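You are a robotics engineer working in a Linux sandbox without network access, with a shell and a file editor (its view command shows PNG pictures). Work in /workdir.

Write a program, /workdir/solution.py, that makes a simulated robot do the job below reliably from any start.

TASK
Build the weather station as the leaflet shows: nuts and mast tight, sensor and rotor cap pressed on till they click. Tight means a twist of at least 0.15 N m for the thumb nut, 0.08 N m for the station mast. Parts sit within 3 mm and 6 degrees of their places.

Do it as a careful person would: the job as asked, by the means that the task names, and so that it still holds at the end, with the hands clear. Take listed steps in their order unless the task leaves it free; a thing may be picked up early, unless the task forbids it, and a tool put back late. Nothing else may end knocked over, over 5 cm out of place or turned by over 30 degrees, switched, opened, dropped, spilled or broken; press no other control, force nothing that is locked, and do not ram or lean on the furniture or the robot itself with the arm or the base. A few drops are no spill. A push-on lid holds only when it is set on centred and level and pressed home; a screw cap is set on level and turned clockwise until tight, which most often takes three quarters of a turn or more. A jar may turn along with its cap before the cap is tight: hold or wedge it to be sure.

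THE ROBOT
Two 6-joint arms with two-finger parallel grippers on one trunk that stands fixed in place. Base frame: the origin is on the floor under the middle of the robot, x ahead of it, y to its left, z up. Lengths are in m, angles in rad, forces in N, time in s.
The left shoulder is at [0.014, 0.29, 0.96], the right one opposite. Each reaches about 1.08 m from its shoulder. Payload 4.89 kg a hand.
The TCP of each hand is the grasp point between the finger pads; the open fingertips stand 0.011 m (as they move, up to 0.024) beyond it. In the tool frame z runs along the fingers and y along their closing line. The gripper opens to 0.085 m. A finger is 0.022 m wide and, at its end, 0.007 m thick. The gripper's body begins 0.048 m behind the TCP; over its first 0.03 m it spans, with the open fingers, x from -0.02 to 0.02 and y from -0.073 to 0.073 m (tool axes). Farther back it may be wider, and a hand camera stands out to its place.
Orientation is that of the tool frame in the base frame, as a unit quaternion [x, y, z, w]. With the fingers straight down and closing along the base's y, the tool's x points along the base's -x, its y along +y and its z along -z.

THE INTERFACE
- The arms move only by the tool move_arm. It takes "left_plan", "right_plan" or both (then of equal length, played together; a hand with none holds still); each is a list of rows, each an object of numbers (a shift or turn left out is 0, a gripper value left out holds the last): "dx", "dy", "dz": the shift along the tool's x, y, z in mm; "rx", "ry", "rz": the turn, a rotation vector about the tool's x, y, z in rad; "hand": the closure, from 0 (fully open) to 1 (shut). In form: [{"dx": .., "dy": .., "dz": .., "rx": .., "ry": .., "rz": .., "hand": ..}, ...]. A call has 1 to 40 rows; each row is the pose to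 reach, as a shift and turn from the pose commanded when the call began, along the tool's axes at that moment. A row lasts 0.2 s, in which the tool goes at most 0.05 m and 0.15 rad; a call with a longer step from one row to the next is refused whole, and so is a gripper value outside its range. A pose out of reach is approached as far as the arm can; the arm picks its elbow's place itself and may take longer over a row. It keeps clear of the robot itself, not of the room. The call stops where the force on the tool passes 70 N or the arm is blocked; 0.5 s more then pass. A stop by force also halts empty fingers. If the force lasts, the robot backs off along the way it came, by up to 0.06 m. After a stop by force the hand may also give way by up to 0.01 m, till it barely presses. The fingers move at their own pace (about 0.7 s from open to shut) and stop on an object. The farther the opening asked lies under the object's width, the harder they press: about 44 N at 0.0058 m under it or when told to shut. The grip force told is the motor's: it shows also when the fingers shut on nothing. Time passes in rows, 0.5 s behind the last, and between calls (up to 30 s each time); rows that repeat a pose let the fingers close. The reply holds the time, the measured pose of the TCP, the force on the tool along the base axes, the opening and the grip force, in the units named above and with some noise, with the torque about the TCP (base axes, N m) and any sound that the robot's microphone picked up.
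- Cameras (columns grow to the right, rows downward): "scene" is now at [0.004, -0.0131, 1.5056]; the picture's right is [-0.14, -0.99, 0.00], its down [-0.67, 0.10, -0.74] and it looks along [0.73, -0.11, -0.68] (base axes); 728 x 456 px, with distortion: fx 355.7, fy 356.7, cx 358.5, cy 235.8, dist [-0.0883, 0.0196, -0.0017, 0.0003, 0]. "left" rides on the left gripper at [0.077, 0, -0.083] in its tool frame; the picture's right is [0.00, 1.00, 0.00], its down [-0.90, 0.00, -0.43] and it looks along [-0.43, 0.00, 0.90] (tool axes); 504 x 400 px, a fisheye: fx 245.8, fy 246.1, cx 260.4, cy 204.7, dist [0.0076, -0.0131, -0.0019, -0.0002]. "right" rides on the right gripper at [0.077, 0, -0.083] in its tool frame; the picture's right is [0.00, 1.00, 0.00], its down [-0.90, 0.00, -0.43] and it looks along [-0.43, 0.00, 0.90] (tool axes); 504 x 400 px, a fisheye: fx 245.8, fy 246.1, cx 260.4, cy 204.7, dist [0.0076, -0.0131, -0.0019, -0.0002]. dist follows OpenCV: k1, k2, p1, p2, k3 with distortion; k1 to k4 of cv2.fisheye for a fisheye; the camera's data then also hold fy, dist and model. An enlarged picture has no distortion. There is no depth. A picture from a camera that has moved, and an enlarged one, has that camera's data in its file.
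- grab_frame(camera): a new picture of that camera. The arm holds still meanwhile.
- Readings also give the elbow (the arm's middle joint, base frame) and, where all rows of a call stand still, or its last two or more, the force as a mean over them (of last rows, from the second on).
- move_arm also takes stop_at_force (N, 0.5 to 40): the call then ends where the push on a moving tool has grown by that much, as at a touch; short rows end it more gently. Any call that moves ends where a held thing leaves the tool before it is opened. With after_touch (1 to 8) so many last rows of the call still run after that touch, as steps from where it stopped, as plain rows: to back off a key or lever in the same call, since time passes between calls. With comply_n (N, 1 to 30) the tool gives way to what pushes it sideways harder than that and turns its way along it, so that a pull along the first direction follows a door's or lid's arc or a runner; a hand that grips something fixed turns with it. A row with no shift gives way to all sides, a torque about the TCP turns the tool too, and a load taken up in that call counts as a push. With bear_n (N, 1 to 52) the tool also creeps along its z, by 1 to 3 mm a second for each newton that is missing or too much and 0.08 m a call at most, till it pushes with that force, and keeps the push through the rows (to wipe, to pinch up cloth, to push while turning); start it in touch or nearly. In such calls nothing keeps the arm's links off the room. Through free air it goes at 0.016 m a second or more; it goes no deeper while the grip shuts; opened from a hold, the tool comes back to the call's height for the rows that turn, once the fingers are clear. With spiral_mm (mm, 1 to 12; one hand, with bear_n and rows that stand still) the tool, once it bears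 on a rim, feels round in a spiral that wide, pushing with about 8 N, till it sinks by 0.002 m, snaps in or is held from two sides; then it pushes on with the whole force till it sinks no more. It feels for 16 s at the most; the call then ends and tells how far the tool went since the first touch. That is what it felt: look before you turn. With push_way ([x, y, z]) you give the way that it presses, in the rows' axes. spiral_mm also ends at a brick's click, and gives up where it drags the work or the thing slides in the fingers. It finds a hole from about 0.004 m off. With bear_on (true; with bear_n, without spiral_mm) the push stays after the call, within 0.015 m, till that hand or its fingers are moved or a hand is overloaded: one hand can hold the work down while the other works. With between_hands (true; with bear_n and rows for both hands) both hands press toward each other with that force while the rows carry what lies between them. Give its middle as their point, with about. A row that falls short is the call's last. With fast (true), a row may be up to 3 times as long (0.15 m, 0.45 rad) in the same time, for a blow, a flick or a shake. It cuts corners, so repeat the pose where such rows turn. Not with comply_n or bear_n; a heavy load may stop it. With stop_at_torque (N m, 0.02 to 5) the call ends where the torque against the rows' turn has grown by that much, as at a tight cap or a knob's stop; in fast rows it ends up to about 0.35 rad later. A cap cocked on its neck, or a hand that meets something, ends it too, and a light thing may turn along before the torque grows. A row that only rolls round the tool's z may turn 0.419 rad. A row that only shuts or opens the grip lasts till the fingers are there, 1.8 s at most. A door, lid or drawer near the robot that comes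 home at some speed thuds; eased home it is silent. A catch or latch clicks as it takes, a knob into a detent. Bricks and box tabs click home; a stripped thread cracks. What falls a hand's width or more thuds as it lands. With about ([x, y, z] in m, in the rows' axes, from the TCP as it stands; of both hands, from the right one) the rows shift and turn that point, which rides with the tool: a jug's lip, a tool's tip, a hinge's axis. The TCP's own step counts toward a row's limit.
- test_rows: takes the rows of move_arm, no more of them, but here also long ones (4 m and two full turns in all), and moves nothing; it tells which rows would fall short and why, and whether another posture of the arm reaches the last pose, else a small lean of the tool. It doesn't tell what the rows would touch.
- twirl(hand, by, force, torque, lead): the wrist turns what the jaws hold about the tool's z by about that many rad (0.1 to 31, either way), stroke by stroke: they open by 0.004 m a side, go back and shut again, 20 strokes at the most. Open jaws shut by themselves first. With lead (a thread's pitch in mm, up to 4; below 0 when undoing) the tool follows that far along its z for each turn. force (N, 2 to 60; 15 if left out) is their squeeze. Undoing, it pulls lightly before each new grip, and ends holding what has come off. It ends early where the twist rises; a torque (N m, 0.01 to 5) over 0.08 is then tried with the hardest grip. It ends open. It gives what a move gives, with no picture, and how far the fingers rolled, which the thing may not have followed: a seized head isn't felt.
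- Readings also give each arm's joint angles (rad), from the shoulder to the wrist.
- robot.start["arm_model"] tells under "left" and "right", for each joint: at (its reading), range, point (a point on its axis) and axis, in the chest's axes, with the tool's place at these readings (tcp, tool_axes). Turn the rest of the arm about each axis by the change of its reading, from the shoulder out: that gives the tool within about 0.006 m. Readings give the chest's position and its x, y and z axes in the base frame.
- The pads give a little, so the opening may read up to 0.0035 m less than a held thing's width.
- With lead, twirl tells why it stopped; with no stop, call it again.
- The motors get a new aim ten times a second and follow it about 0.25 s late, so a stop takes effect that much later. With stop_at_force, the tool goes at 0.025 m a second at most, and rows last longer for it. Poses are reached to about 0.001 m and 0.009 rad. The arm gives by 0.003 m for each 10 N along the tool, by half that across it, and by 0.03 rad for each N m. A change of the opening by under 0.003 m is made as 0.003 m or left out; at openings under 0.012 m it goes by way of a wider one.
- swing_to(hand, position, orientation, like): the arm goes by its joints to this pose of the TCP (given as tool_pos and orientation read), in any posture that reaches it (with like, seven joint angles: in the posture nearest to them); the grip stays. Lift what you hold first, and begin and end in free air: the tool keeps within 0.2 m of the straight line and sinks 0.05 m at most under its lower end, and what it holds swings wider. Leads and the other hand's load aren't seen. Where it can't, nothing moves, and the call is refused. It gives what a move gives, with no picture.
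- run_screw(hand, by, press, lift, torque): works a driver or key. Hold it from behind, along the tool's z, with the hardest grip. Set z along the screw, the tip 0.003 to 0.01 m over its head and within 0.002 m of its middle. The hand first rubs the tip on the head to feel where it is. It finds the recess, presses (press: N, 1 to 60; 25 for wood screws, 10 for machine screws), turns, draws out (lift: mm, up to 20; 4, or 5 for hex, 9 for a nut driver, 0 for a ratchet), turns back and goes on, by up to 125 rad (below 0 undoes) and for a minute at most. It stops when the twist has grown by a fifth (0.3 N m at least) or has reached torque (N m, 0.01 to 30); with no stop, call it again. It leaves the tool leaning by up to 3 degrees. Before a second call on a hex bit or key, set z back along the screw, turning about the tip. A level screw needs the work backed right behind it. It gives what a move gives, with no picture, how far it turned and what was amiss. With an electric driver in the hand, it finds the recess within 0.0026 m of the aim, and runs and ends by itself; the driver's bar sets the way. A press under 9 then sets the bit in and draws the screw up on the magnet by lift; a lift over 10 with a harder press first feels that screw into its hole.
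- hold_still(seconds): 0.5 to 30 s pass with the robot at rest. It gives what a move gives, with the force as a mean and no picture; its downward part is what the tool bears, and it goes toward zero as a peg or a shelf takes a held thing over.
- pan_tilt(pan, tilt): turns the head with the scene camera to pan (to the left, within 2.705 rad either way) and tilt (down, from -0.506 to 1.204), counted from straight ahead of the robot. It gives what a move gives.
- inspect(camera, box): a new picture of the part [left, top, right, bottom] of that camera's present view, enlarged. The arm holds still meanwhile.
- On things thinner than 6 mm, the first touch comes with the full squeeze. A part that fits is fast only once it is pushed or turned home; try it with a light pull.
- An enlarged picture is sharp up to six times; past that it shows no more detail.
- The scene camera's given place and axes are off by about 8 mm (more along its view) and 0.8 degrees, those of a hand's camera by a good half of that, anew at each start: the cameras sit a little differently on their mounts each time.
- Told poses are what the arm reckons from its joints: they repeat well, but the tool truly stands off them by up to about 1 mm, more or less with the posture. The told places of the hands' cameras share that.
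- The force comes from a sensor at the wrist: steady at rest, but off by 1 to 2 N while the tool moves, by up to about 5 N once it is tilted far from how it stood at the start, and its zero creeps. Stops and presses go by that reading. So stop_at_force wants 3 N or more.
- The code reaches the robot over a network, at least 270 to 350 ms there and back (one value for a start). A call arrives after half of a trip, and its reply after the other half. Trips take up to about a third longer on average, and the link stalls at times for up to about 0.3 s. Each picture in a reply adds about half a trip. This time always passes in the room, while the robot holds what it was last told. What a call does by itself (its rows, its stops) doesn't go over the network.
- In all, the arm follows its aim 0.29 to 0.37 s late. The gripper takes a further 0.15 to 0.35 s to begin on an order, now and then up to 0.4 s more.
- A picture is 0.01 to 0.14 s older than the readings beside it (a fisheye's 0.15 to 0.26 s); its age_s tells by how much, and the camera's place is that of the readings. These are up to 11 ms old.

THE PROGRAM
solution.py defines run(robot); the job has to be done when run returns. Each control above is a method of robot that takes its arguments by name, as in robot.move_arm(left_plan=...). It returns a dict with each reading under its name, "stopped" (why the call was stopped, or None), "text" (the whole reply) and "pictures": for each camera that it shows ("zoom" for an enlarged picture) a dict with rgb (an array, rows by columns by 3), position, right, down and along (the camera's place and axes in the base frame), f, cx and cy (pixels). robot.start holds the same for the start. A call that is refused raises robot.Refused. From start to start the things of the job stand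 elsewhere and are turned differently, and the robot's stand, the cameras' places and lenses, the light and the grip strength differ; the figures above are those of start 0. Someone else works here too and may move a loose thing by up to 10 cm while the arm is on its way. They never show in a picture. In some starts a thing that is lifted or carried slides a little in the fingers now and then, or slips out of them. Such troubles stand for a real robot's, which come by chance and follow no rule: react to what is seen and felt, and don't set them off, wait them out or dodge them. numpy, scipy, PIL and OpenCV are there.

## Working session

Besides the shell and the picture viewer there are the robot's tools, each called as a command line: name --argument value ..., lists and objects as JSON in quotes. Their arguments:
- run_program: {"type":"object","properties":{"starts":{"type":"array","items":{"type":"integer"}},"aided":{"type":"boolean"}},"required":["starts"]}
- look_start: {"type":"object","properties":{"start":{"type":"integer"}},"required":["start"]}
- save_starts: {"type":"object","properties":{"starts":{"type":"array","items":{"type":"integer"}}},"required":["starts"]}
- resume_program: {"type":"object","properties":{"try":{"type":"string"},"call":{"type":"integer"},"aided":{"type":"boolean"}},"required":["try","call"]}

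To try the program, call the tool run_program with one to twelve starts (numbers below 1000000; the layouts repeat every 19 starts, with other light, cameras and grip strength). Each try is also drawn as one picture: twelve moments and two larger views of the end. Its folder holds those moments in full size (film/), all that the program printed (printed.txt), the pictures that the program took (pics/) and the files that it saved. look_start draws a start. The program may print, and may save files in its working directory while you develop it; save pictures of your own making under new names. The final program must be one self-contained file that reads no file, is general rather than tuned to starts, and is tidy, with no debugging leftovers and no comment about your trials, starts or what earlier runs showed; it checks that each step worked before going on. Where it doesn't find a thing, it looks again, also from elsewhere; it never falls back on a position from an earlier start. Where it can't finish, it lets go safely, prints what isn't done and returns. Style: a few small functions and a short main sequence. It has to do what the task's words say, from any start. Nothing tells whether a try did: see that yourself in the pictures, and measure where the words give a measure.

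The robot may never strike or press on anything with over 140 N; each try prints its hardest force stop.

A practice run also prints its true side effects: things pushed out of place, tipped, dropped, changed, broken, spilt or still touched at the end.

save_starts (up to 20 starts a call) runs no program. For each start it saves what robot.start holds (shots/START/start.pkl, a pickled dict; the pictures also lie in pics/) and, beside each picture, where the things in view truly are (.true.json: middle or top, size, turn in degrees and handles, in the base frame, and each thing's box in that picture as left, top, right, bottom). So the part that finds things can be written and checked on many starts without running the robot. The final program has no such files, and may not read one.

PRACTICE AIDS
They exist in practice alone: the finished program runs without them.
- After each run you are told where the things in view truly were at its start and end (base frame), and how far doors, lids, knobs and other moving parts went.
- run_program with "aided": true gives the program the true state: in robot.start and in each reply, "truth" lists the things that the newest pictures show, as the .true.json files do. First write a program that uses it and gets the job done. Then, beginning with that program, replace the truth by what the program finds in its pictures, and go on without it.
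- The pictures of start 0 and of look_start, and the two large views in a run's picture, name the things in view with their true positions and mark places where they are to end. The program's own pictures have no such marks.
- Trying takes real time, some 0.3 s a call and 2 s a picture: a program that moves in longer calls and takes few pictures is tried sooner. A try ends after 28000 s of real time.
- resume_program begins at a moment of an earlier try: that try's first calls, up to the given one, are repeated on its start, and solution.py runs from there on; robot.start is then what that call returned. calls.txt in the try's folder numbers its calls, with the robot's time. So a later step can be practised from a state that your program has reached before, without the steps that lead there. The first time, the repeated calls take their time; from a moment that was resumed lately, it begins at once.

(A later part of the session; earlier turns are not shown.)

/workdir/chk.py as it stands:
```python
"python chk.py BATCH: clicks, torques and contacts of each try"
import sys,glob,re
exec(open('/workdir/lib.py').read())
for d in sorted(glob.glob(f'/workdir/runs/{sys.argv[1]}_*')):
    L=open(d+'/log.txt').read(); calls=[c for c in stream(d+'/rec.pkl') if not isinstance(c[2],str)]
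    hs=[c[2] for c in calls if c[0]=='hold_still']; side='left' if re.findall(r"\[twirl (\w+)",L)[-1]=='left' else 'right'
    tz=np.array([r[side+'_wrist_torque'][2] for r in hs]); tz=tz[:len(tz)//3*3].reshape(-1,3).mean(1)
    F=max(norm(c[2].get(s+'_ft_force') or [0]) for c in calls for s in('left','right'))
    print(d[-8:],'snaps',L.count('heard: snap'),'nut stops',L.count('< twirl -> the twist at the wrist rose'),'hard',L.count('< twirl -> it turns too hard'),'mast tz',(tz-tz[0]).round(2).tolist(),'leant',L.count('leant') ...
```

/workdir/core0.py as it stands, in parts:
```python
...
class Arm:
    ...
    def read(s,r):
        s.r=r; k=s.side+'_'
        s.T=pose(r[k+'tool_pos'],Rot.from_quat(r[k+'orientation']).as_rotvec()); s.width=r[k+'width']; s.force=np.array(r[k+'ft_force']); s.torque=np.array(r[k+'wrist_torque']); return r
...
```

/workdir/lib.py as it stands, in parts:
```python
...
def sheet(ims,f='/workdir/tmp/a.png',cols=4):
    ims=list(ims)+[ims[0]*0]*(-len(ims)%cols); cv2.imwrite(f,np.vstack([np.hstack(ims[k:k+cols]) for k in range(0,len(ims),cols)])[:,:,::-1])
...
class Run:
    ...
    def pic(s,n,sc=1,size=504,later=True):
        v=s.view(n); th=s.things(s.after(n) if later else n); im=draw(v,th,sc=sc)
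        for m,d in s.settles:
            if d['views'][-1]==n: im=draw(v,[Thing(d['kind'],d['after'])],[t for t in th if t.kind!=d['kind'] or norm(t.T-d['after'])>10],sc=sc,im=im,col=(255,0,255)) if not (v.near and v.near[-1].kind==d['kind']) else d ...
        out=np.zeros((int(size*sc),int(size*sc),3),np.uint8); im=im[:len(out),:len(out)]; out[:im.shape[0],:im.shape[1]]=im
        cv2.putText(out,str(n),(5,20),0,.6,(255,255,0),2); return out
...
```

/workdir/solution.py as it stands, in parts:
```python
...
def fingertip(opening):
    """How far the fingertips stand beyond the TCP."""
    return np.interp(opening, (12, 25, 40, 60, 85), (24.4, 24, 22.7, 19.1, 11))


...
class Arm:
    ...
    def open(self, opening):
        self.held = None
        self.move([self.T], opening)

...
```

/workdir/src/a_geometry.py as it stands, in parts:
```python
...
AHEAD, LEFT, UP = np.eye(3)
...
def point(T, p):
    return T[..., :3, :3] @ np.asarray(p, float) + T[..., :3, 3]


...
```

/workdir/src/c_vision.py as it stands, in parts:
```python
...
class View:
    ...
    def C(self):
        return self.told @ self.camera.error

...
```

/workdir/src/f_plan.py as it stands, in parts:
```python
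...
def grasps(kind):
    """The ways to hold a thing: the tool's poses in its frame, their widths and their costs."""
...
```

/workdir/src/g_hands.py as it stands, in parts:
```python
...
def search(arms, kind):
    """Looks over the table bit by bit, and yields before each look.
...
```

run_program --starts '[220,232,234,236,237,238,240,242,244,245]'

```text
start 220: the program ran to its end; ended at 1985 s after 649 calls; force stops 0; side effects: none; picture: runs/030_start220/film.png
truly, at the start (base frame, m): station foot middle [0.955, -0.195, 0.802], turned 160.0 degrees; shield louvre middle [0.727, 0.005, 0.747], turned -160.0 degrees; shield louvre middle [0.858, 0.029, 0.747], turned -90.0 degrees; shield roof middle [0.978, 0.05, 0.753], turned -180.0 degrees; shield spacer middle [0.818, -0.074, 0.748], turned 138.0 degrees; shield spacer middle [0.958, 0.133, 0.748], turned -159.0 degrees; shield spacer middle [0.879, 0.129, 0.756], turned -114.0 degrees; shield spacer middle [0.705, 0.168, 0.748], turned 25.0 degrees; shield spacer middle [0.837, 0.327, 0.748], turned -51.0 degrees; shield spacer middle [0.935, -0.053, 0.748], turned -121.0 degrees; wind vane middle [0.771, -0.458, 0.762], turned -98.0 degrees; spindle collar middle [0.812, -0.265, 0.749], turned 123.0 degrees; rotor hub middle [0.905, -0.499, 0.756], turned 104.0 degrees; wind cup middle [0.748, -0.217, 0.747], turned -64.0 degrees; wind cup middle [0.855, -0.664, 0.748], turned -55.0 degrees; wind cup middle [0.964, -0.459, 0.747], turned -115.0 degrees
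truly, at the end (base frame, m): station foot middle [0.745, 0.014, 0.802], turned -178.0 degrees; shield louvre middle [0.745, 0.014, 0.802], turned -178.0 degrees; shield louvre middle [0.745, 0.014, 0.821], turned 2.0 degrees; shield roof middle [0.746, 0.014, 0.846], turned -178.0 degrees; shield spacer middle [0.784, 0.016, 0.836], turned -156.0 degrees; shield spacer middle [0.784, 0.016, 0.817], turned -137.0 degrees; shield spacer middle [0.708, 0.012, 0.798], turned 21.0 degrees; shield spacer middle [0.708, 0.012, 0.836], turned -50.0 degrees; shield spacer middle [0.708, 0.013, 0.817], turned -128.0 degrees; wind vane middle [0.76, 0.015, 0.913], turned -178.0 degrees; spindle collar middle [0.745, 0.014, 0.926], turned 130.0 degrees; rotor hub middle [0.746, 0.014, 0.943], turned 179.0 degrees; wind cup middle [0.704, 0.019, 0.954], turned 179.0 degrees; wind cup middle [0.77, 0.048, 0.954], turned 59.0 degrees; wind cup middle [0.762, -0.024, 0.954], turned -61.0 degrees; air sensor middle [0.745, 0.014, 0.807], turned 76.0 degrees
Trying again: the louvre is no longer there.
The weather station is built.
calls 649 t 1985 cpu 126 mem 268

start 232: the program ran to its end; ended at 1953 s after 645 calls; force stops 0; side effects: none; picture: runs/030_start232/film.png
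truly, at the start (base frame, m): station foot middle [0.961, -0.161, 0.802], turned 131.0 degrees; shield louvre middle [0.748, -0.016, 0.747], turned -75.0 degrees; shield louvre middle [0.868, 0.054, 0.747], turned -70.0 degrees; shield roof middle [0.985, 0.161, 0.753], turned -100.0 degrees; shield spacer middle [0.963, 0.347, 0.748], turned 68.0 degrees; shield spacer middle [0.697, 0.237, 0.748], turned -50.0 degrees; shield spacer middle [0.822, -0.149, 0.748], turned 93.0 degrees; shield spacer middle [0.76, 0.16, 0.756], turned -5.0 degrees; shield spacer middle [0.682, 0.076, 0.748], turned 74.0 degrees; shield spacer middle [0.973, 0.04, 0.748], turned -39.0 degrees; wind vane middle [0.737, -0.353, 0.756], turned -178.0 degrees; spindle collar middle [0.734, -0.262, 0.749], turned -63.0 degrees; rotor hub middle [0.777, -0.62, 0.748], turned -62.0 degrees; wind cup middle [0.723, -0.496, 0.748], turned -62.0 degrees; wind cup middle [0.962, -0.429, 0.747], turned -153.0 degrees; wind cup middle [0.923, -0.476, 0.753], turned -177.0 degrees
truly, at the end (base frame, m): station foot middle [0.729, -0.075, 0.802], turned -94.0 degrees; shield louvre middle [0.73, -0.074, 0.802], turned -93.0 degrees; shield louvre middle [0.729, -0.075, 0.821], turned -94.0 degrees; shield roof middle [0.73, -0.074, 0.846], turned -94.0 degrees; shield spacer middle [0.727, -0.112, 0.836], turned 64.0 degrees; shield spacer middle [0.731, -0.037, 0.836], turned -61.0 degrees; shield spacer middle [0.732, -0.036, 0.798], turned 108.0 degrees; shield spacer middle [0.732, -0.037, 0.817], turned 5.0 degrees; shield spacer middle [0.727, -0.113, 0.798], turned 71.0 degrees; shield spacer middle [0.727, -0.112, 0.817], turned -60.0 degrees; wind vane middle [0.731, -0.06, 0.913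], turned -94.0 degrees; spindle collar middle [0.73, -0.074, 0.926], turned -47.0 degrees; rotor hub middle [0.73, -0.074, 0.943], turned 23.0 degrees; wind cup middle [0.721, -0.115, 0.954], turned -97.0 degrees; wind cup middle [0.77, -0.061, 0.954], turned 23.0 degrees; wind cup middle [0.7, -0.046, 0.954], turned 143.0 degrees
Trying again: the cup slipped.
The weather station is built.
calls 645 t 1953 cpu 116 mem 267

start 234: the program ran to its end; ended at 1957 s after 632 calls; force stops 0; side effects: none; picture: runs/030_start234/film.png
truly, at the start (base frame, m): station foot middle [0.821, -0.129, 0.802], turned -88.0 degrees; shield louvre middle [0.706, 0.019, 0.747], turned -99.0 degrees; shield louvre middle [0.79, 0.035, 0.747], turned -90.0 degrees; shield roof middle [0.897, 0.064, 0.753], turned 179.0 degrees; shield spacer middle [0.669, 0.184, 0.748], turned -42.0 degrees; shield spacer middle [0.997, 0.028, 0.748], turned -22.0 degrees; shield spacer middle [0.647, 0.142, 0.748], turned 66.0 degrees; shield spacer middle [0.637, -0.046, 0.748], turned -171.0 degrees; shield spacer middle [0.682, 0.314, 0.748], turned -91.0 degrees; shield spacer middle [0.961, -0.22, 0.748], turned 68.0 degrees; wind vane middle [0.669, -0.374, 0.754], turned -67.0 degrees; spindle collar middle [0.859, -0.371, 0.757], turned 32.0 degrees; rotor hub middle [0.679, -0.523, 0.748], turned -2.0 degrees; wind cup middle [0.66, -0.128, 0.748], turned -153.0 degrees; wind cup middle [0.794, -0.608, 0.748], turned 82.0 degrees; wind cup middle [0.694, -0.248, 0.747], turned -154.0 degrees
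truly, at the end (base frame, m): station foot middle [0.76, -0.029, 0.802], turned 115.0 degrees; shield louvre middle [0.761, -0.029, 0.802], turned -65.0 degrees; shield louvre middle [0.761, -0.029, 0.821], turned -65.0 degrees; shield roof middle [0.761, -0.03, 0.846], turned 115.0 degrees; shield spacer middle [0.777, -0.064, 0.817], turned -51.0 degrees; shield spacer middle [0.745, 0.005, 0.817], turned -45.0 degrees; shield spacer middle [0.744, 0.006, 0.798], turned 44.0 degrees; shield spacer middle [0.777, -0.064, 0.798], turned 177.0 degrees; shield spacer middle [0.745, 0.005, 0.836], turned -107.0 degrees; shield spacer middle [0.776, -0.063, 0.836], turned 62.0 degrees; wind vane middle [0.767, -0.042, 0.913], turned 116.0 degrees; spindle collar middle [0.761, -0.03, 0.926], turned 34.0 degrees; rotor hub middle [0.761, -0.03, 0.943], turned -5.0 degrees; wind cup middle [0.747, 0.009, 0.954], turned 115.0 degrees; wind cup middle [0.802, -0.037, 0.954], turned -5.0 degrees; wind cup middle [0.734, -0.062, 0.954], turned -125.0 degrees
The weather station is built.
calls 632 t 1957 cpu 108 mem 258

start 236: the program ran to its end; ended at 2145 s after 722 calls; force stops 0; side effects: none; picture: runs/030_start236/film.png
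truly, at the start (base frame, m): station foot middle [0.84, -0.2, 0.802], turned -90.0 degrees; shield louvre middle [0.677, -0.022, 0.747], turned -103.0 degrees; shield louvre middle [0.688, -0.234, 0.747], turned -177.0 degrees; shield roof middle [0.802, -0.018, 0.753], turned 4.0 degrees; shield spacer middle [0.61, 0.017, 0.748], turned 163.0 degrees; shield spacer middle [0.687, 0.152, 0.748], turned -95.0 degrees; shield spacer middle [0.772, 0.107, 0.756], turned 39.0 degrees; shield spacer middle [0.686, 0.077, 0.748], turned -12.0 degrees; shield spacer middle [0.992, -0.119, 0.748], turned -156.0 degrees; shield spacer middle [0.744, -0.111, 0.748], turned -161.0 degrees; wind vane middle [0.995, -0.229, 0.754], turned -106.0 degrees; spindle collar middle [0.792, -0.51, 0.757], turned -1.0 degrees; rotor hub middle [0.887, -0.718, 0.748], turned -131.0 degrees; wind cup middle [0.66, -0.512, 0.748], turned 97.0 degrees; wind cup middle [0.714, -0.336, 0.748], turned -150.0 degrees; wind cup middle [0.954, -0.581, 0.747], turned -22.0 degrees
truly, at the end (base frame, m): station foot middle [0.76, -0.015, 0.802], turned -180.0 degrees; shield louvre middle [0.76, -0.015, 0.821], turned 0.0 degrees; shield louvre middle [0.759, -0.015, 0.802], turned -180.0 degrees; shield roof middle [0.76, -0.015, 0.846], turned 1.0 degrees; shield spacer middle [0.722, -0.016, 0.817], turned 156.0 degrees; shield spacer middle [0.798, -0.016, 0.836], turned -90.0 degrees; shield spacer middle [0.798, -0.015, 0.817], turned 55.0 degrees; shield spacer middle [0.721, -0.015, 0.798], turned -27.0 degrees; shield spacer middle [0.722, -0.015, 0.836], turned -164.0 degrees; shield spacer middle [0.797, -0.014, 0.798], turned -156.0 degrees; wind vane middle [0.775, -0.015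, 0.913], turned -179.0 degrees; spindle collar middle [0.76, -0.015, 0.926], turned 23.0 degrees; rotor hub middle [0.761, -0.015, 0.943], turned -61.0 degrees; wind cup middle [0.777, -0.053, 0.954], turned -61.0 degrees; wind cup middle [0.719, -0.011, 0.954], turned 179.0 degrees; wind cup middle [0.785, 0.018, 0.954], turned 59.0 degrees
Trying again: the louvre is no longer there.
Trying again: the louvre slipped.
Trying again: the spacer slipped.
Trying again: the vane slipped.
Trying again: the collar slipped.
The weather station is built.
calls 722 t 2144 cpu 134 mem 267

start 237: the program ran to its end; ended at 1945 s after 634 calls; force stops 0; side effects: none; picture: runs/030_start237/film.png
truly, at the start (base frame, m): station foot middle [0.887, -0.15, 0.802], turned -91.0 degrees; shield louvre middle [0.697, 0.037, 0.747], turned -73.0 degrees; shield louvre middle [0.804, 0.021, 0.747], turned -86.0 degrees; shield roof middle [1.006, 0.126, 0.753], turned 35.0 degrees; shield spacer middle [0.636, 0.146, 0.748], turned 21.0 degrees; shield spacer middle [0.891, 0.186, 0.748], turned -129.0 degrees; shield spacer middle [0.74, 0.174, 0.756], turned 56.0 degrees; shield spacer middle [0.66, 0.229, 0.748], turned -147.0 degrees; shield spacer middle [0.669, 0.304, 0.748], turned 17.0 degrees; shield spacer middle [0.817, 0.187, 0.756], turned 147.0 degrees; wind vane middle [0.929, -0.34, 0.762], turned 135.0 degrees; spindle collar middle [0.915, -0.523, 0.757], turned -97.0 degrees; rotor hub middle [0.731, -0.223, 0.748], turned -13.0 degrees; wind cup middle [0.721, -0.636, 0.747], turned -59.0 degrees; wind cup middle [0.637, -0.208, 0.747], turned -71.0 degrees; wind cup middle [0.664, -0.487, 0.748], turned -83.0 degrees
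truly, at the end (base frame, m): station foot middle [0.685, -0.061, 0.802], turned -91.0 degrees; shield louvre middle [0.685, -0.062, 0.821], turned -90.0 degrees; shield louvre middle [0.685, -0.061, 0.802], turned -91.0 degrees; shield roof middle [0.684, -0.06, 0.846], turned -90.0 degrees; shield spacer middle [0.685, -0.023, 0.798], turned 15.0 degrees; shield spacer middle [0.685, -0.023, 0.836], turned -120.0 degrees; shield spacer middle [0.684, -0.1, 0.798], turned 37.0 degrees; shield spacer middle [0.685, -0.098, 0.817], turned -157.0 degrees; shield spacer middle [0.685, -0.098, 0.836], turned 23.0 degrees; shield spacer middle [0.686, -0.023, 0.817], turned 106.0 degrees; wind vane middle [0.685, -0.046, 0.913], turned -90.0 degrees; spindle collar middle [0.684, -0.061, 0.926], turned -75.0 degrees; rotor hub middle [0.685, -0.06, 0.943], turned 30.0 degrees; wind cup middle [0.651, -0.036, 0.954], turned 150.0 degrees; wind cup middle [0.68, -0.102, 0.954], turned -90.0 degrees; wind cup middle [0.723, -0.043, 0.954], turned 30.0 degrees
The weather station is built.
calls 634 t 1944 cpu 120 mem 257

start 238: the program ran to its end; ended at 1974 s after 648 calls; force stops 0; side effects: none; picture: runs/030_start238/film.png
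truly, at the start (base frame, m): station foot middle [0.812, -0.129, 0.802], turned 7.0 degrees; shield louvre middle [0.731, 0.028, 0.747], turned 109.0 degrees; shield louvre middle [0.854, 0.031, 0.747], turned 89.0 degrees; shield roof middle [0.986, 0.102, 0.753], turned -35.0 degrees; shield spacer middle [0.647, 0.174, 0.748], turned 20.0 degrees; shield spacer middle [0.706, 0.306, 0.748], turned -174.0 degrees; shield spacer middle [0.681, 0.131, 0.748], turned -57.0 degrees; shield spacer middle [0.713, 0.172, 0.756], turned 142.0 degrees; shield spacer middle [0.631, 0.137, 0.748], turned -49.0 degrees; shield spacer middle [0.781, -0.227, 0.748], turned 112.0 degrees; wind vane middle [0.974, -0.273, 0.754], turned 44.0 degrees; spindle collar middle [0.944, -0.51, 0.749], turned 109.0 degrees; rotor hub middle [0.735, -0.372, 0.756], turned 93.0 degrees; wind cup middle [0.691, -0.55, 0.747], turned -166.0 degrees; wind cup middle [0.635, -0.188, 0.748], turned -93.0 degrees; wind cup middle [0.688, -0.455, 0.747], turned 145.0 degrees
truly, at the end (base frame, m): station foot middle [0.712, -0.045, 0.802], turned 7.0 degrees; shield louvre middle [0.713, -0.045, 0.821], turned -173.0 degrees; shield louvre middle [0.713, -0.045, 0.802], turned 7.0 degrees; shield roof middle [0.712, -0.045, 0.846], turned 7.0 degrees; shield spacer middle [0.675, -0.05, 0.836], turned -1.0 degrees; shield spacer middle [0.75, -0.041, 0.836], turned -147.0 degrees; shield spacer middle [0.675, -0.05, 0.798], turned -58.0 degrees; shield spacer middle [0.751, -0.04, 0.817], turned 134.0 degrees; shield spacer middle [0.675, -0.05, 0.817], turned -52.0 degrees; shield spacer middle [0.75, -0.04, 0.798], turned 116.0 degrees; wind vane middle [0.698, -0.046, 0.913], turned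 7.0 degrees; spindle collar middle [0.712, -0.045, 0.926], turned 110.0 degrees; rotor hub middle [0.712, -0.045, 0.943], turned 129.0 degrees; wind cup middle [0.694, -0.083, 0.954], turned -110.0 degrees; wind cup middle [0.753, -0.043, 0.954], turned 9.0 degrees; wind cup middle [0.689, -0.011, 0.954], turned 129.0 degrees
Trying again: the louvre is no longer there.
Trying again: the mast slipped.
Trying again: the cup was not between the fingers.
The weather station is built.
calls 648 t 1974 cpu 121 mem 267

start 240: the program ran to its end; ended at 2072 s after 690 calls; force stops 0; side effects: none; picture: runs/030_start240/film.png
truly, at the start (base frame, m): station foot middle [0.857, -0.175, 0.802], turned 168.0 degrees; shield louvre middle [0.685, 0.04, 0.747], turned -88.0 degrees; shield louvre middle [0.782, 0.005, 0.747], turned -72.0 degrees; shield roof middle [0.873, 0.043, 0.753], turned -94.0 degrees; shield spacer middle [0.957, -0.004, 0.748], turned 84.0 degrees; shield spacer middle [0.916, 0.203, 0.748], turned 96.0 degrees; shield spacer middle [0.846, 0.134, 0.756], turned 92.0 degrees; shield spacer middle [0.938, 0.266, 0.748], turned -109.0 degrees; shield spacer middle [0.989, 0.217, 0.748], turned 118.0 degrees; shield spacer middle [0.72, -0.237, 0.748], turned -69.0 degrees; wind vane middle [0.663, -0.246, 0.754], turned -96.0 degrees; spindle collar middle [0.783, -0.613, 0.749], turned -143.0 degrees; rotor hub middle [0.904, -0.313, 0.756], turned -65.0 degrees; wind cup middle [0.65, -0.421, 0.747], turned 131.0 degrees; wind cup middle [0.687, -0.051, 0.748], turned 108.0 degrees; wind cup middle [0.776, -0.413, 0.756], turned 105.0 degrees
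truly, at the end (base frame, m): station foot middle [0.7, -0.12, 0.802], turned -80.0 degrees; shield louvre middle [0.701, -0.12, 0.821], turned -80.0 degrees; shield louvre middle [0.7, -0.119, 0.802], turned -80.0 degrees; shield roof middle [0.7, -0.119, 0.846], turned -80.0 degrees; shield spacer middle [0.707, -0.157, 0.798], turned 73.0 degrees; shield spacer middle [0.707, -0.156, 0.817], turned 79.0 degrees; shield spacer middle [0.694, -0.082, 0.817], turned 109.0 degrees; shield spacer middle [0.707, -0.156, 0.836], turned -127.0 degrees; shield spacer middle [0.693, -0.082, 0.836], turned 89.0 degrees; shield spacer middle [0.694, -0.083, 0.798], turned -55.0 degrees; wind vane middle [0.698, -0.106, 0.913], turned -80.0 degrees; spindle collar middle [0.7, -0.119, 0.926], turned -142.0 degrees; rotor hub middle [0.701, -0.119, 0.943], turned -81.0 degrees; wind cup middle [0.735, -0.096, 0.954], turned 39.0 degrees; wind cup middle [0.703, -0.161, 0.954], turned -81.0 degrees; wind cup middle [0.663, -0.101, 0.954], turned 160.0 degrees
Trying again: the cup slipped.
Trying again: the cup was not between the fingers.
The weather station is built.
calls 690 t 2072 cpu 131 mem 257

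start 242: the program ran to its end; ended at 2024 s after 649 calls; force stops 0; side effects: none; picture: runs/030_start242/film.png
truly, at the start (base frame, m): station foot middle [0.839, -0.07, 0.802], turned 83.0 degrees; shield louvre middle [0.673, 0.037, 0.747], turned -98.0 degrees; shield louvre middle [0.979, -0.072, 0.747], turned 95.0 degrees; shield roof middle [1.067, 0.1, 0.753], turned -70.0 degrees; shield spacer middle [0.811, 0.068, 0.748], turned -169.0 degrees; shield spacer middle [0.93, 0.065, 0.748], turned -53.0 degrees; shield spacer middle [0.744, 0.024, 0.748], turned 172.0 degrees; shield spacer middle [0.873, 0.073, 0.748], turned -22.0 degrees; shield spacer middle [0.831, 0.186, 0.756], turned 152.0 degrees; shield spacer middle [0.734, -0.061, 0.748], turned 48.0 degrees; wind vane middle [0.973, -0.229, 0.754], turned 115.0 degrees; spindle collar middle [0.733, -0.253, 0.749], turned 17.0 degrees; rotor hub middle [0.689, -0.187, 0.748], turned -128.0 degrees; wind cup middle [0.857, -0.291, 0.747], turned -164.0 degrees; wind cup middle [0.649, -0.375, 0.748], turned 82.0 degrees; wind cup middle [0.772, -0.215, 0.747], turned -91.0 degrees
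truly, at the end (base frame, m): station foot middle [0.699, 0.045, 0.802], turned -7.0 degrees; shield louvre middle [0.699, 0.045, 0.821], turned -7.0 degrees; shield louvre middle [0.699, 0.045, 0.802], turned 172.0 degrees; shield roof middle [0.698, 0.045, 0.846], turned -7.0 degrees; shield spacer middle [0.662, 0.05, 0.798], turned -170.0 degrees; shield spacer middle [0.662, 0.05, 0.836], turned -52.0 degrees; shield spacer middle [0.737, 0.04, 0.836], turned -179.0 degrees; shield spacer middle [0.737, 0.04, 0.798], turned -32.0 degrees; shield spacer middle [0.737, 0.041, 0.817], turned 135.0 degrees; wind vane middle [0.685, 0.046, 0.913], turned -7.0 degrees; spindle collar middle [0.698, 0.045, 0.926], turned 53.0 degrees; rotor hub middle [0.699, 0.045, 0.943], turned -130.0 degrees; wind cup middle [0.689, 0.086, 0.954], turned 110.0 degrees; wind cup middle [0.669, 0.017, 0.954], turned -130.0 degrees; wind cup middle [0.739, 0.034, 0.954], turned -10.0 degrees; air sensor middle [0.699, 0.045, 0.807], turned -96.0 degrees
Trying again: the spacer is no longer there.
The weather station is built.
calls 649 t 2024 cpu 120 mem 267

start 244: the program ran to its end; ended at 2151 s after 706 calls; force stops 0; side effects: none; picture: runs/030_start244/film.png
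truly, at the start (base frame, m): station foot middle [0.79, -0.235, 0.802], turned 13.0 degrees; shield louvre middle [0.737, -0.077, 0.747], turned -82.0 degrees; shield louvre middle [0.869, -0.087, 0.747], turned 150.0 degrees; shield roof middle [1.009, 0.029, 0.753], turned 93.0 degrees; shield spacer middle [0.94, 0.014, 0.747], turned -159.0 degrees; shield spacer middle [0.948, 0.211, 0.748], turned 86.0 degrees; shield spacer middle [0.837, 0.004, 0.747], turned 176.0 degrees; shield spacer middle [0.886, 0.053, 0.756], turned 151.0 degrees; shield spacer middle [0.841, 0.21, 0.748], turned 124.0 degrees; shield spacer middle [0.889, 0.103, 0.756], turned -92.0 degrees; wind vane middle [0.998, -0.35, 0.754], turned -111.0 degrees; spindle collar middle [0.763, -0.73, 0.749], turned -96.0 degrees; rotor hub middle [0.9, -0.374, 0.748], turned 122.0 degrees; wind cup middle [0.688, -0.526, 0.747], turned 108.0 degrees; wind cup middle [0.954, -0.694, 0.748], turned -119.0 degrees; wind cup middle [0.799, -0.373, 0.747], turned -56.0 degrees
truly, at the end (base frame, m): station foot middle [0.745, -0.092, 0.802], turned 102.0 degrees; shield louvre middle [0.745, -0.092, 0.821], turned 102.0 degrees; shield louvre middle [0.745, -0.092, 0.802], turned 102.0 degrees; shield roof middle [0.746, -0.093, 0.846], turned 103.0 degrees; shield spacer middle [0.737, -0.056, 0.817], turned 65.0 degrees; shield spacer middle [0.738, -0.056, 0.836], turned 64.0 degrees; shield spacer middle [0.754, -0.129, 0.798], turned -11.0 degrees; shield spacer middle [0.737, -0.056, 0.798], turned 137.0 degrees; shield spacer middle [0.754, -0.129, 0.836], turned 110.0 degrees; shield spacer middle [0.753, -0.13, 0.817], turned -95.0 degrees; wind vane middle [0.749, -0.106,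 0.913], turned 103.0 degrees; spindle collar middle [0.746, -0.093, 0.926], turned -71.0 degrees; rotor hub middle [0.746, -0.093, 0.943], turned 103.0 degrees; wind cup middle [0.713, -0.118, 0.954], turned -137.0 degrees; wind cup middle [0.784, -0.109, 0.954], turned -17.0 degrees; wind cup middle [0.741, -0.052, 0.954], turned 103.0 degrees
Trying again: the louvre is no longer there.
Trying again: the louvre slipped.
Trying again: the cup slipped.
The weather station is built.
calls 706 t 2151 cpu 130 mem 267

start 245: the program ran to its end; ended at 1927 s after 629 calls; force stops 0; side effects: none; picture: runs/030_start245/film.png
truly, at the start (base frame, m): station foot middle [0.849, -0.197, 0.802], turned -92.0 degrees; shield louvre middle [0.693, 0.003, 0.747], turned -82.0 degrees; shield louvre middle [0.691, -0.154, 0.747], turned 34.0 degrees; shield roof middle [0.899, -0.029, 0.753], turned 44.0 degrees; shield spacer middle [0.789, 0.039, 0.748], turned 29.0 degrees; shield spacer middle [0.983, 0.26, 0.748], turned -73.0 degrees; shield spacer middle [0.656, 0.289, 0.748], turned -27.0 degrees; shield spacer middle [0.824, 0.186, 0.756], turned 21.0 degrees; shield spacer middle [0.904, 0.159, 0.748], turned -65.0 degrees; shield spacer middle [0.84, 0.068, 0.747], turned -167.0 degrees; wind vane middle [1.004, -0.454, 0.754], turned -101.0 degrees; spindle collar middle [0.875, -0.537, 0.757], turned 82.0 degrees; rotor hub middle [0.919, -0.353, 0.748], turned -22.0 degrees; wind cup middle [0.791, -0.631, 0.748], turned 154.0 degrees; wind cup middle [0.691, -0.596, 0.748], turned 77.0 degrees; wind cup middle [0.726, -0.273, 0.748], turned -42.0 degrees
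truly, at the end (base frame, m): station foot middle [0.686, -0.12, 0.802], turned -91.0 degrees; shield louvre middle [0.685, -0.12, 0.802], turned -92.0 degrees; shield louvre middle [0.686, -0.121, 0.821], turned 89.0 degrees; shield roof middle [0.685, -0.12, 0.846], turned 89.0 degrees; shield spacer middle [0.687, -0.083, 0.798], turned 28.0 degrees; shield spacer middle [0.684, -0.158, 0.836], turned -69.0 degrees; shield spacer middle [0.687, -0.083, 0.836], turned -21.0 degrees; shield spacer middle [0.687, -0.082, 0.817], turned 24.0 degrees; shield spacer middle [0.685, -0.158, 0.817], turned -71.0 degrees; shield spacer middle [0.684, -0.159, 0.798], turned -160.0 degrees; wind vane middle [0.686, -0.106, 0.913], turned -92.0 degrees; spindle collar middle [0.686, -0.12, 0.926], turned 108.0 degrees; rotor hub middle [0.685, -0.12, 0.943], turned 26.0 degrees; wind cup middle [0.653, -0.093, 0.954], turned 146.0 degrees; wind cup middle [0.724, -0.105, 0.954], turned 26.0 degrees; wind cup middle [0.679, -0.161, 0.954], turned -94.0 degrees
The weather station is built.
calls 629 t 1927 cpu 111 mem 266
```

```bash
cd /workdir; python chk.py 030; for s in 238 240; do n=$(grep -n "between the fingers" runs/030_start$s/log.txt | head -1 | cut -d: -f1); tail -n +$((n-8)) runs/030_start$s/log.txt | head -n 16 | cut -c1-190; echo; done; python - <<'E'
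exec(open('/workdir/lib.py').read())
import re
ims=[]
for s in (238,240):
    R=Run(f'030_start{s}'); L=open(R.dir+'/log.txt').read(); m=re.search(r'(\d+) +[\d.]+ +[\d.]+ +! take Mishap\(.the cup was not',L); n=int(m[1])
    k=int(re.findall(r'> take \w+:\d+ (\d+) cup',L[:m.start()])[-1]); G,W,C=grasps('cup'); print(s,k,W[k],C[k],point(G[k],fingertip(W[k])*UP).round(1),G[k][:3,2].round(2),[ (R.calls[j][2]['left_width'],R.calls[j][2]['right_width']) for j in (n-2,n-1,n)])
    ns=sorted(R.looks); i=max(j for j,v in enumerate(ns) if v<n); ims+=[R.pic(v,.7) for v in ns[i-1:i+2]]
sheet(ims,cols=3)
E
```

```text
start220 snaps 2 nut stops 2 hard 0 mast tz [0.0, 0.08, 0.09, 0.17, 0.34] leant 0 spirals 2 maxF 30 relays 4 rakes 0 refused 0 noroute 0
start232 snaps 2 nut stops 2 hard 0 mast tz [0.0, 0.11, 0.09, 0.42] leant 0 spirals 2 maxF 29 relays 2 rakes 0 refused 0 noroute 0
start234 snaps 2 nut stops 2 hard 0 mast tz [0.0, 0.11, 0.12, 0.23, 0.18, 0.2, 0.33] leant 0 spirals 1 maxF 31 relays 2 rakes 0 refused 0 noroute 0
start236 snaps 2 nut stops 2 hard 1 mast tz [0.0, 0.14, 0.22, 0.36] leant 0 spirals 1 maxF 31 relays 3 rakes 0 refused 0 noroute 0
start237 snaps 2 nut stops 2 hard 0 mast tz [0.0, 0.04, 0.04, 0.09, 0.26] leant 0 spirals 4 maxF 30 relays 3 rakes 0 refused 0 noroute 0
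start238 snaps 2 nut stops 2 hard 0 mast tz [0.0, 0.12, 0.26] leant 0 spirals 3 maxF 31 relays 1 rakes 0 refused 0 noroute 0
start240 snaps 2 nut stops 2 hard 1 mast tz [0.0, 0.16, 0.23, 0.29] leant 0 spirals 3 maxF 32 relays 4 rakes 1 refused 0 noroute 0
start242 snaps 2 nut stops 2 hard 0 mast tz [0.0, 0.07, 0.06, 0.19, 0.08, 0.21, 0.28] leant 0 spirals 2 maxF 30 relays 3 rakes 1 refused 0 noroute 0
start244 snaps 2 nut stops 2 hard 1 mast tz [0.0, 0.13, 0.03, 0.25] leant 0 spirals 4 maxF 30 relays 4 rakes 0 refused 0 noroute 0
start245 snaps 2 nut stops 2 hard 1 mast tz [0.0, 0.12, 0.16, 0.34] leant 0 spirals 1 maxF 32 relays 3 rakes 0 refused 0 noroute 0
 508 1636.6 104.1       < examine -> (cup(642.0,-161.9,6.9 up0.23 c1.34) (v506 v508))
 508 1636.6 104.1     < find -> (cup(642.0,-161.9,6.9 up0.23 c1.34) (v506 v508))
 508 1636.6 104.4     = best_pair (left:41 right:106) (left:2 right:1) -> None
 508 1636.6 104.5     = plan_handover  cup(642.0,-161.9,6.9 up0.23 c1.34) left:41 right:1 -> (1497 24 [863.4,10.7,72.5 lean2.50])
 508 1636.6 104.5     > take left:41 1497 cup(642.0,-161.9,6.9 up0.23 c1.34) (v506 v508)
 512 1652.4 104.8         settle cup(641.8,-162.1,6.6 up0.23 c1.34) (v512) moved [-0.1, -0.2, -0.2] turn [-0.0, 0.0, 0.4] share 0.87
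 514 1657.2 104.8         [move_arm left {'stop_at_force': 5.0}] z=32.9 w=41.2 F=[1.1, -1.0, 0.0] 
 514 1657.2 104.8       = touch left [630.5,-214.2,32.4 lean0.27] -> 0.55
 516 1660.7 104.8     ! take Mishap('the cup was not between the fingers')
 516 1660.7 104.8   ! bring Mishap('the cup was not between the fingers')
 516 1660.7 104.8 ! mount Mishap('the cup was not between the fingers')
 520 1674.5 105.0 > survey_round  [636.3, -189.5, 747.8]
 522 1677.4 105.4     discover +cup(615.2,-147.4,6.5 up0.02 c1.21)
 522 1677.4 105.4 > mount  cup#17 23:55:01
 522 1677.4 105.4   > look_over  cup#17
 524 1680.8 106.0       settle hub(712.0,-44.2,194.5 up1.00) (v524) moved [-0.5, 0.7, 0.2] turn [-0.0, 0.0, -0.0] share 0.89

 615 1893.4 122.6       < examine -> (cup(902.2,218.5,7.3 up-0.00 c1.39) (v613 v615))
 615 1893.4 122.6     < find -> (cup(902.2,218.5,7.3 up-0.00 c1.39) (v613 v615))
 615 1893.4 122.8     = best_pair (left:9 right:0) (left:1 right:2) -> None
 615 1893.4 122.9     = plan_handover  cup(902.2,218.5,7.3 up-0.00 c1.39) left:9 right:2 -> (924 25 [672.9,130.4,61.7 lean2.36])
 615 1893.4 122.9     > take left:9 924 cup(902.2,218.5,7.3 up-0.00 c1.39) (v613 v615)
 618 1904.2 123.2         settle cup(902.0,218.6,7.2 up-0.00 c1.39) (v613 v615 v618) moved [-0.1, 0.0, -0.1] turn [-0.0, -0.0, 0.4] share 0.71
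 620 1909.1 123.2         [move_arm left {'stop_at_force': 5.0}] z=25.6 w=41.2 F=[-0.5, -0.1, 0.5] 
 620 1909.1 123.2       = touch left [896.7,165.3,25.3 lean0.86] -> 0.44
 622 1912.5 123.2     ! take Mishap('the cup was not between the fingers')
 622 1912.5 123.2   ! bring Mishap('the cup was not between the fingers')
 622 1912.5 123.2 ! mount Mishap('the cup was not between the fingers')
 625 1923.0 123.3 > survey_round  [900.6, 190.7, 749.3]
 628 1933.5 123.7     discover +cup(899.3,221.4,6.2 up-0.00 c1.41)
 628 1933.5 123.7 > mount  cup#19 00:00:56
 628 1933.5 123.7   > look_over  cup#19
 630 1937.8 124.1       settle hub(700.8,-119.8,194.9 up1.00) (v630) moved [-0.0, 0.0, -0.1] turn [0.0, 0.0, -0.3] share 0.88

238 1497 32.0 2.95 [46.4 -6.   6.3] [-0.41 -0.87 -0.28] [(0.0412, 0.058), (0.0016, 0.058), (0.042, 0.058)]
240 924 31.5 4.75 [35.2 -5.7  4. ] [-0.71  0.71 -0.  ] [(0.0412, 0.0199), (0.0269, 0.0199), (0.0417, 0.0199)]
```

View /workdir/tmp/a.png

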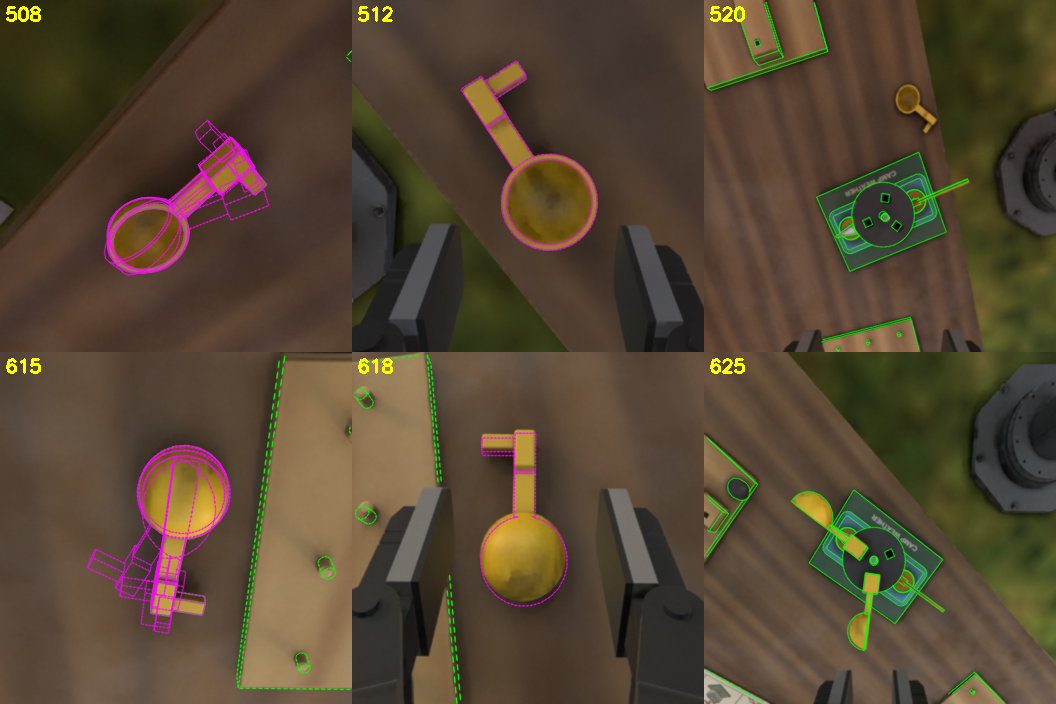

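```bash
cd /workdir && cat mk.sh && wc -l src/*.py && ls
```

```text
cd /workdir; cat src/[a-z]_*.py ${1:+} > solution.py; [ "$1" = final ] || cat dev.py >> solution.py; python3 -m py_compile solution.py && wc -l solution.py
   70 src/a_geometry.py
  185 src/b_shapes.py
  253 src/c_vision.py
  356 src/d_find.py
  279 src/e_arm.py
  224 src/f_plan.py
  278 src/g_hands.py
  302 src/h_job.py
 1947 total
__pycache__
bundle.py
chk.py
core0.py
d1.py
data.py
dev.py
ed.py
exp.py
explib.py
f.sh
lib.py
loc.py
mk.sh
mock.py
mon.sh
mont.py
noroute.pkl
old
pics
replay.py
resume.py
runs
shapefit.py
shots
solution.py
src
st.py
start0
t1.py
t12.py
t2.py
t3.py
t4.py
t6.py
tmp
```

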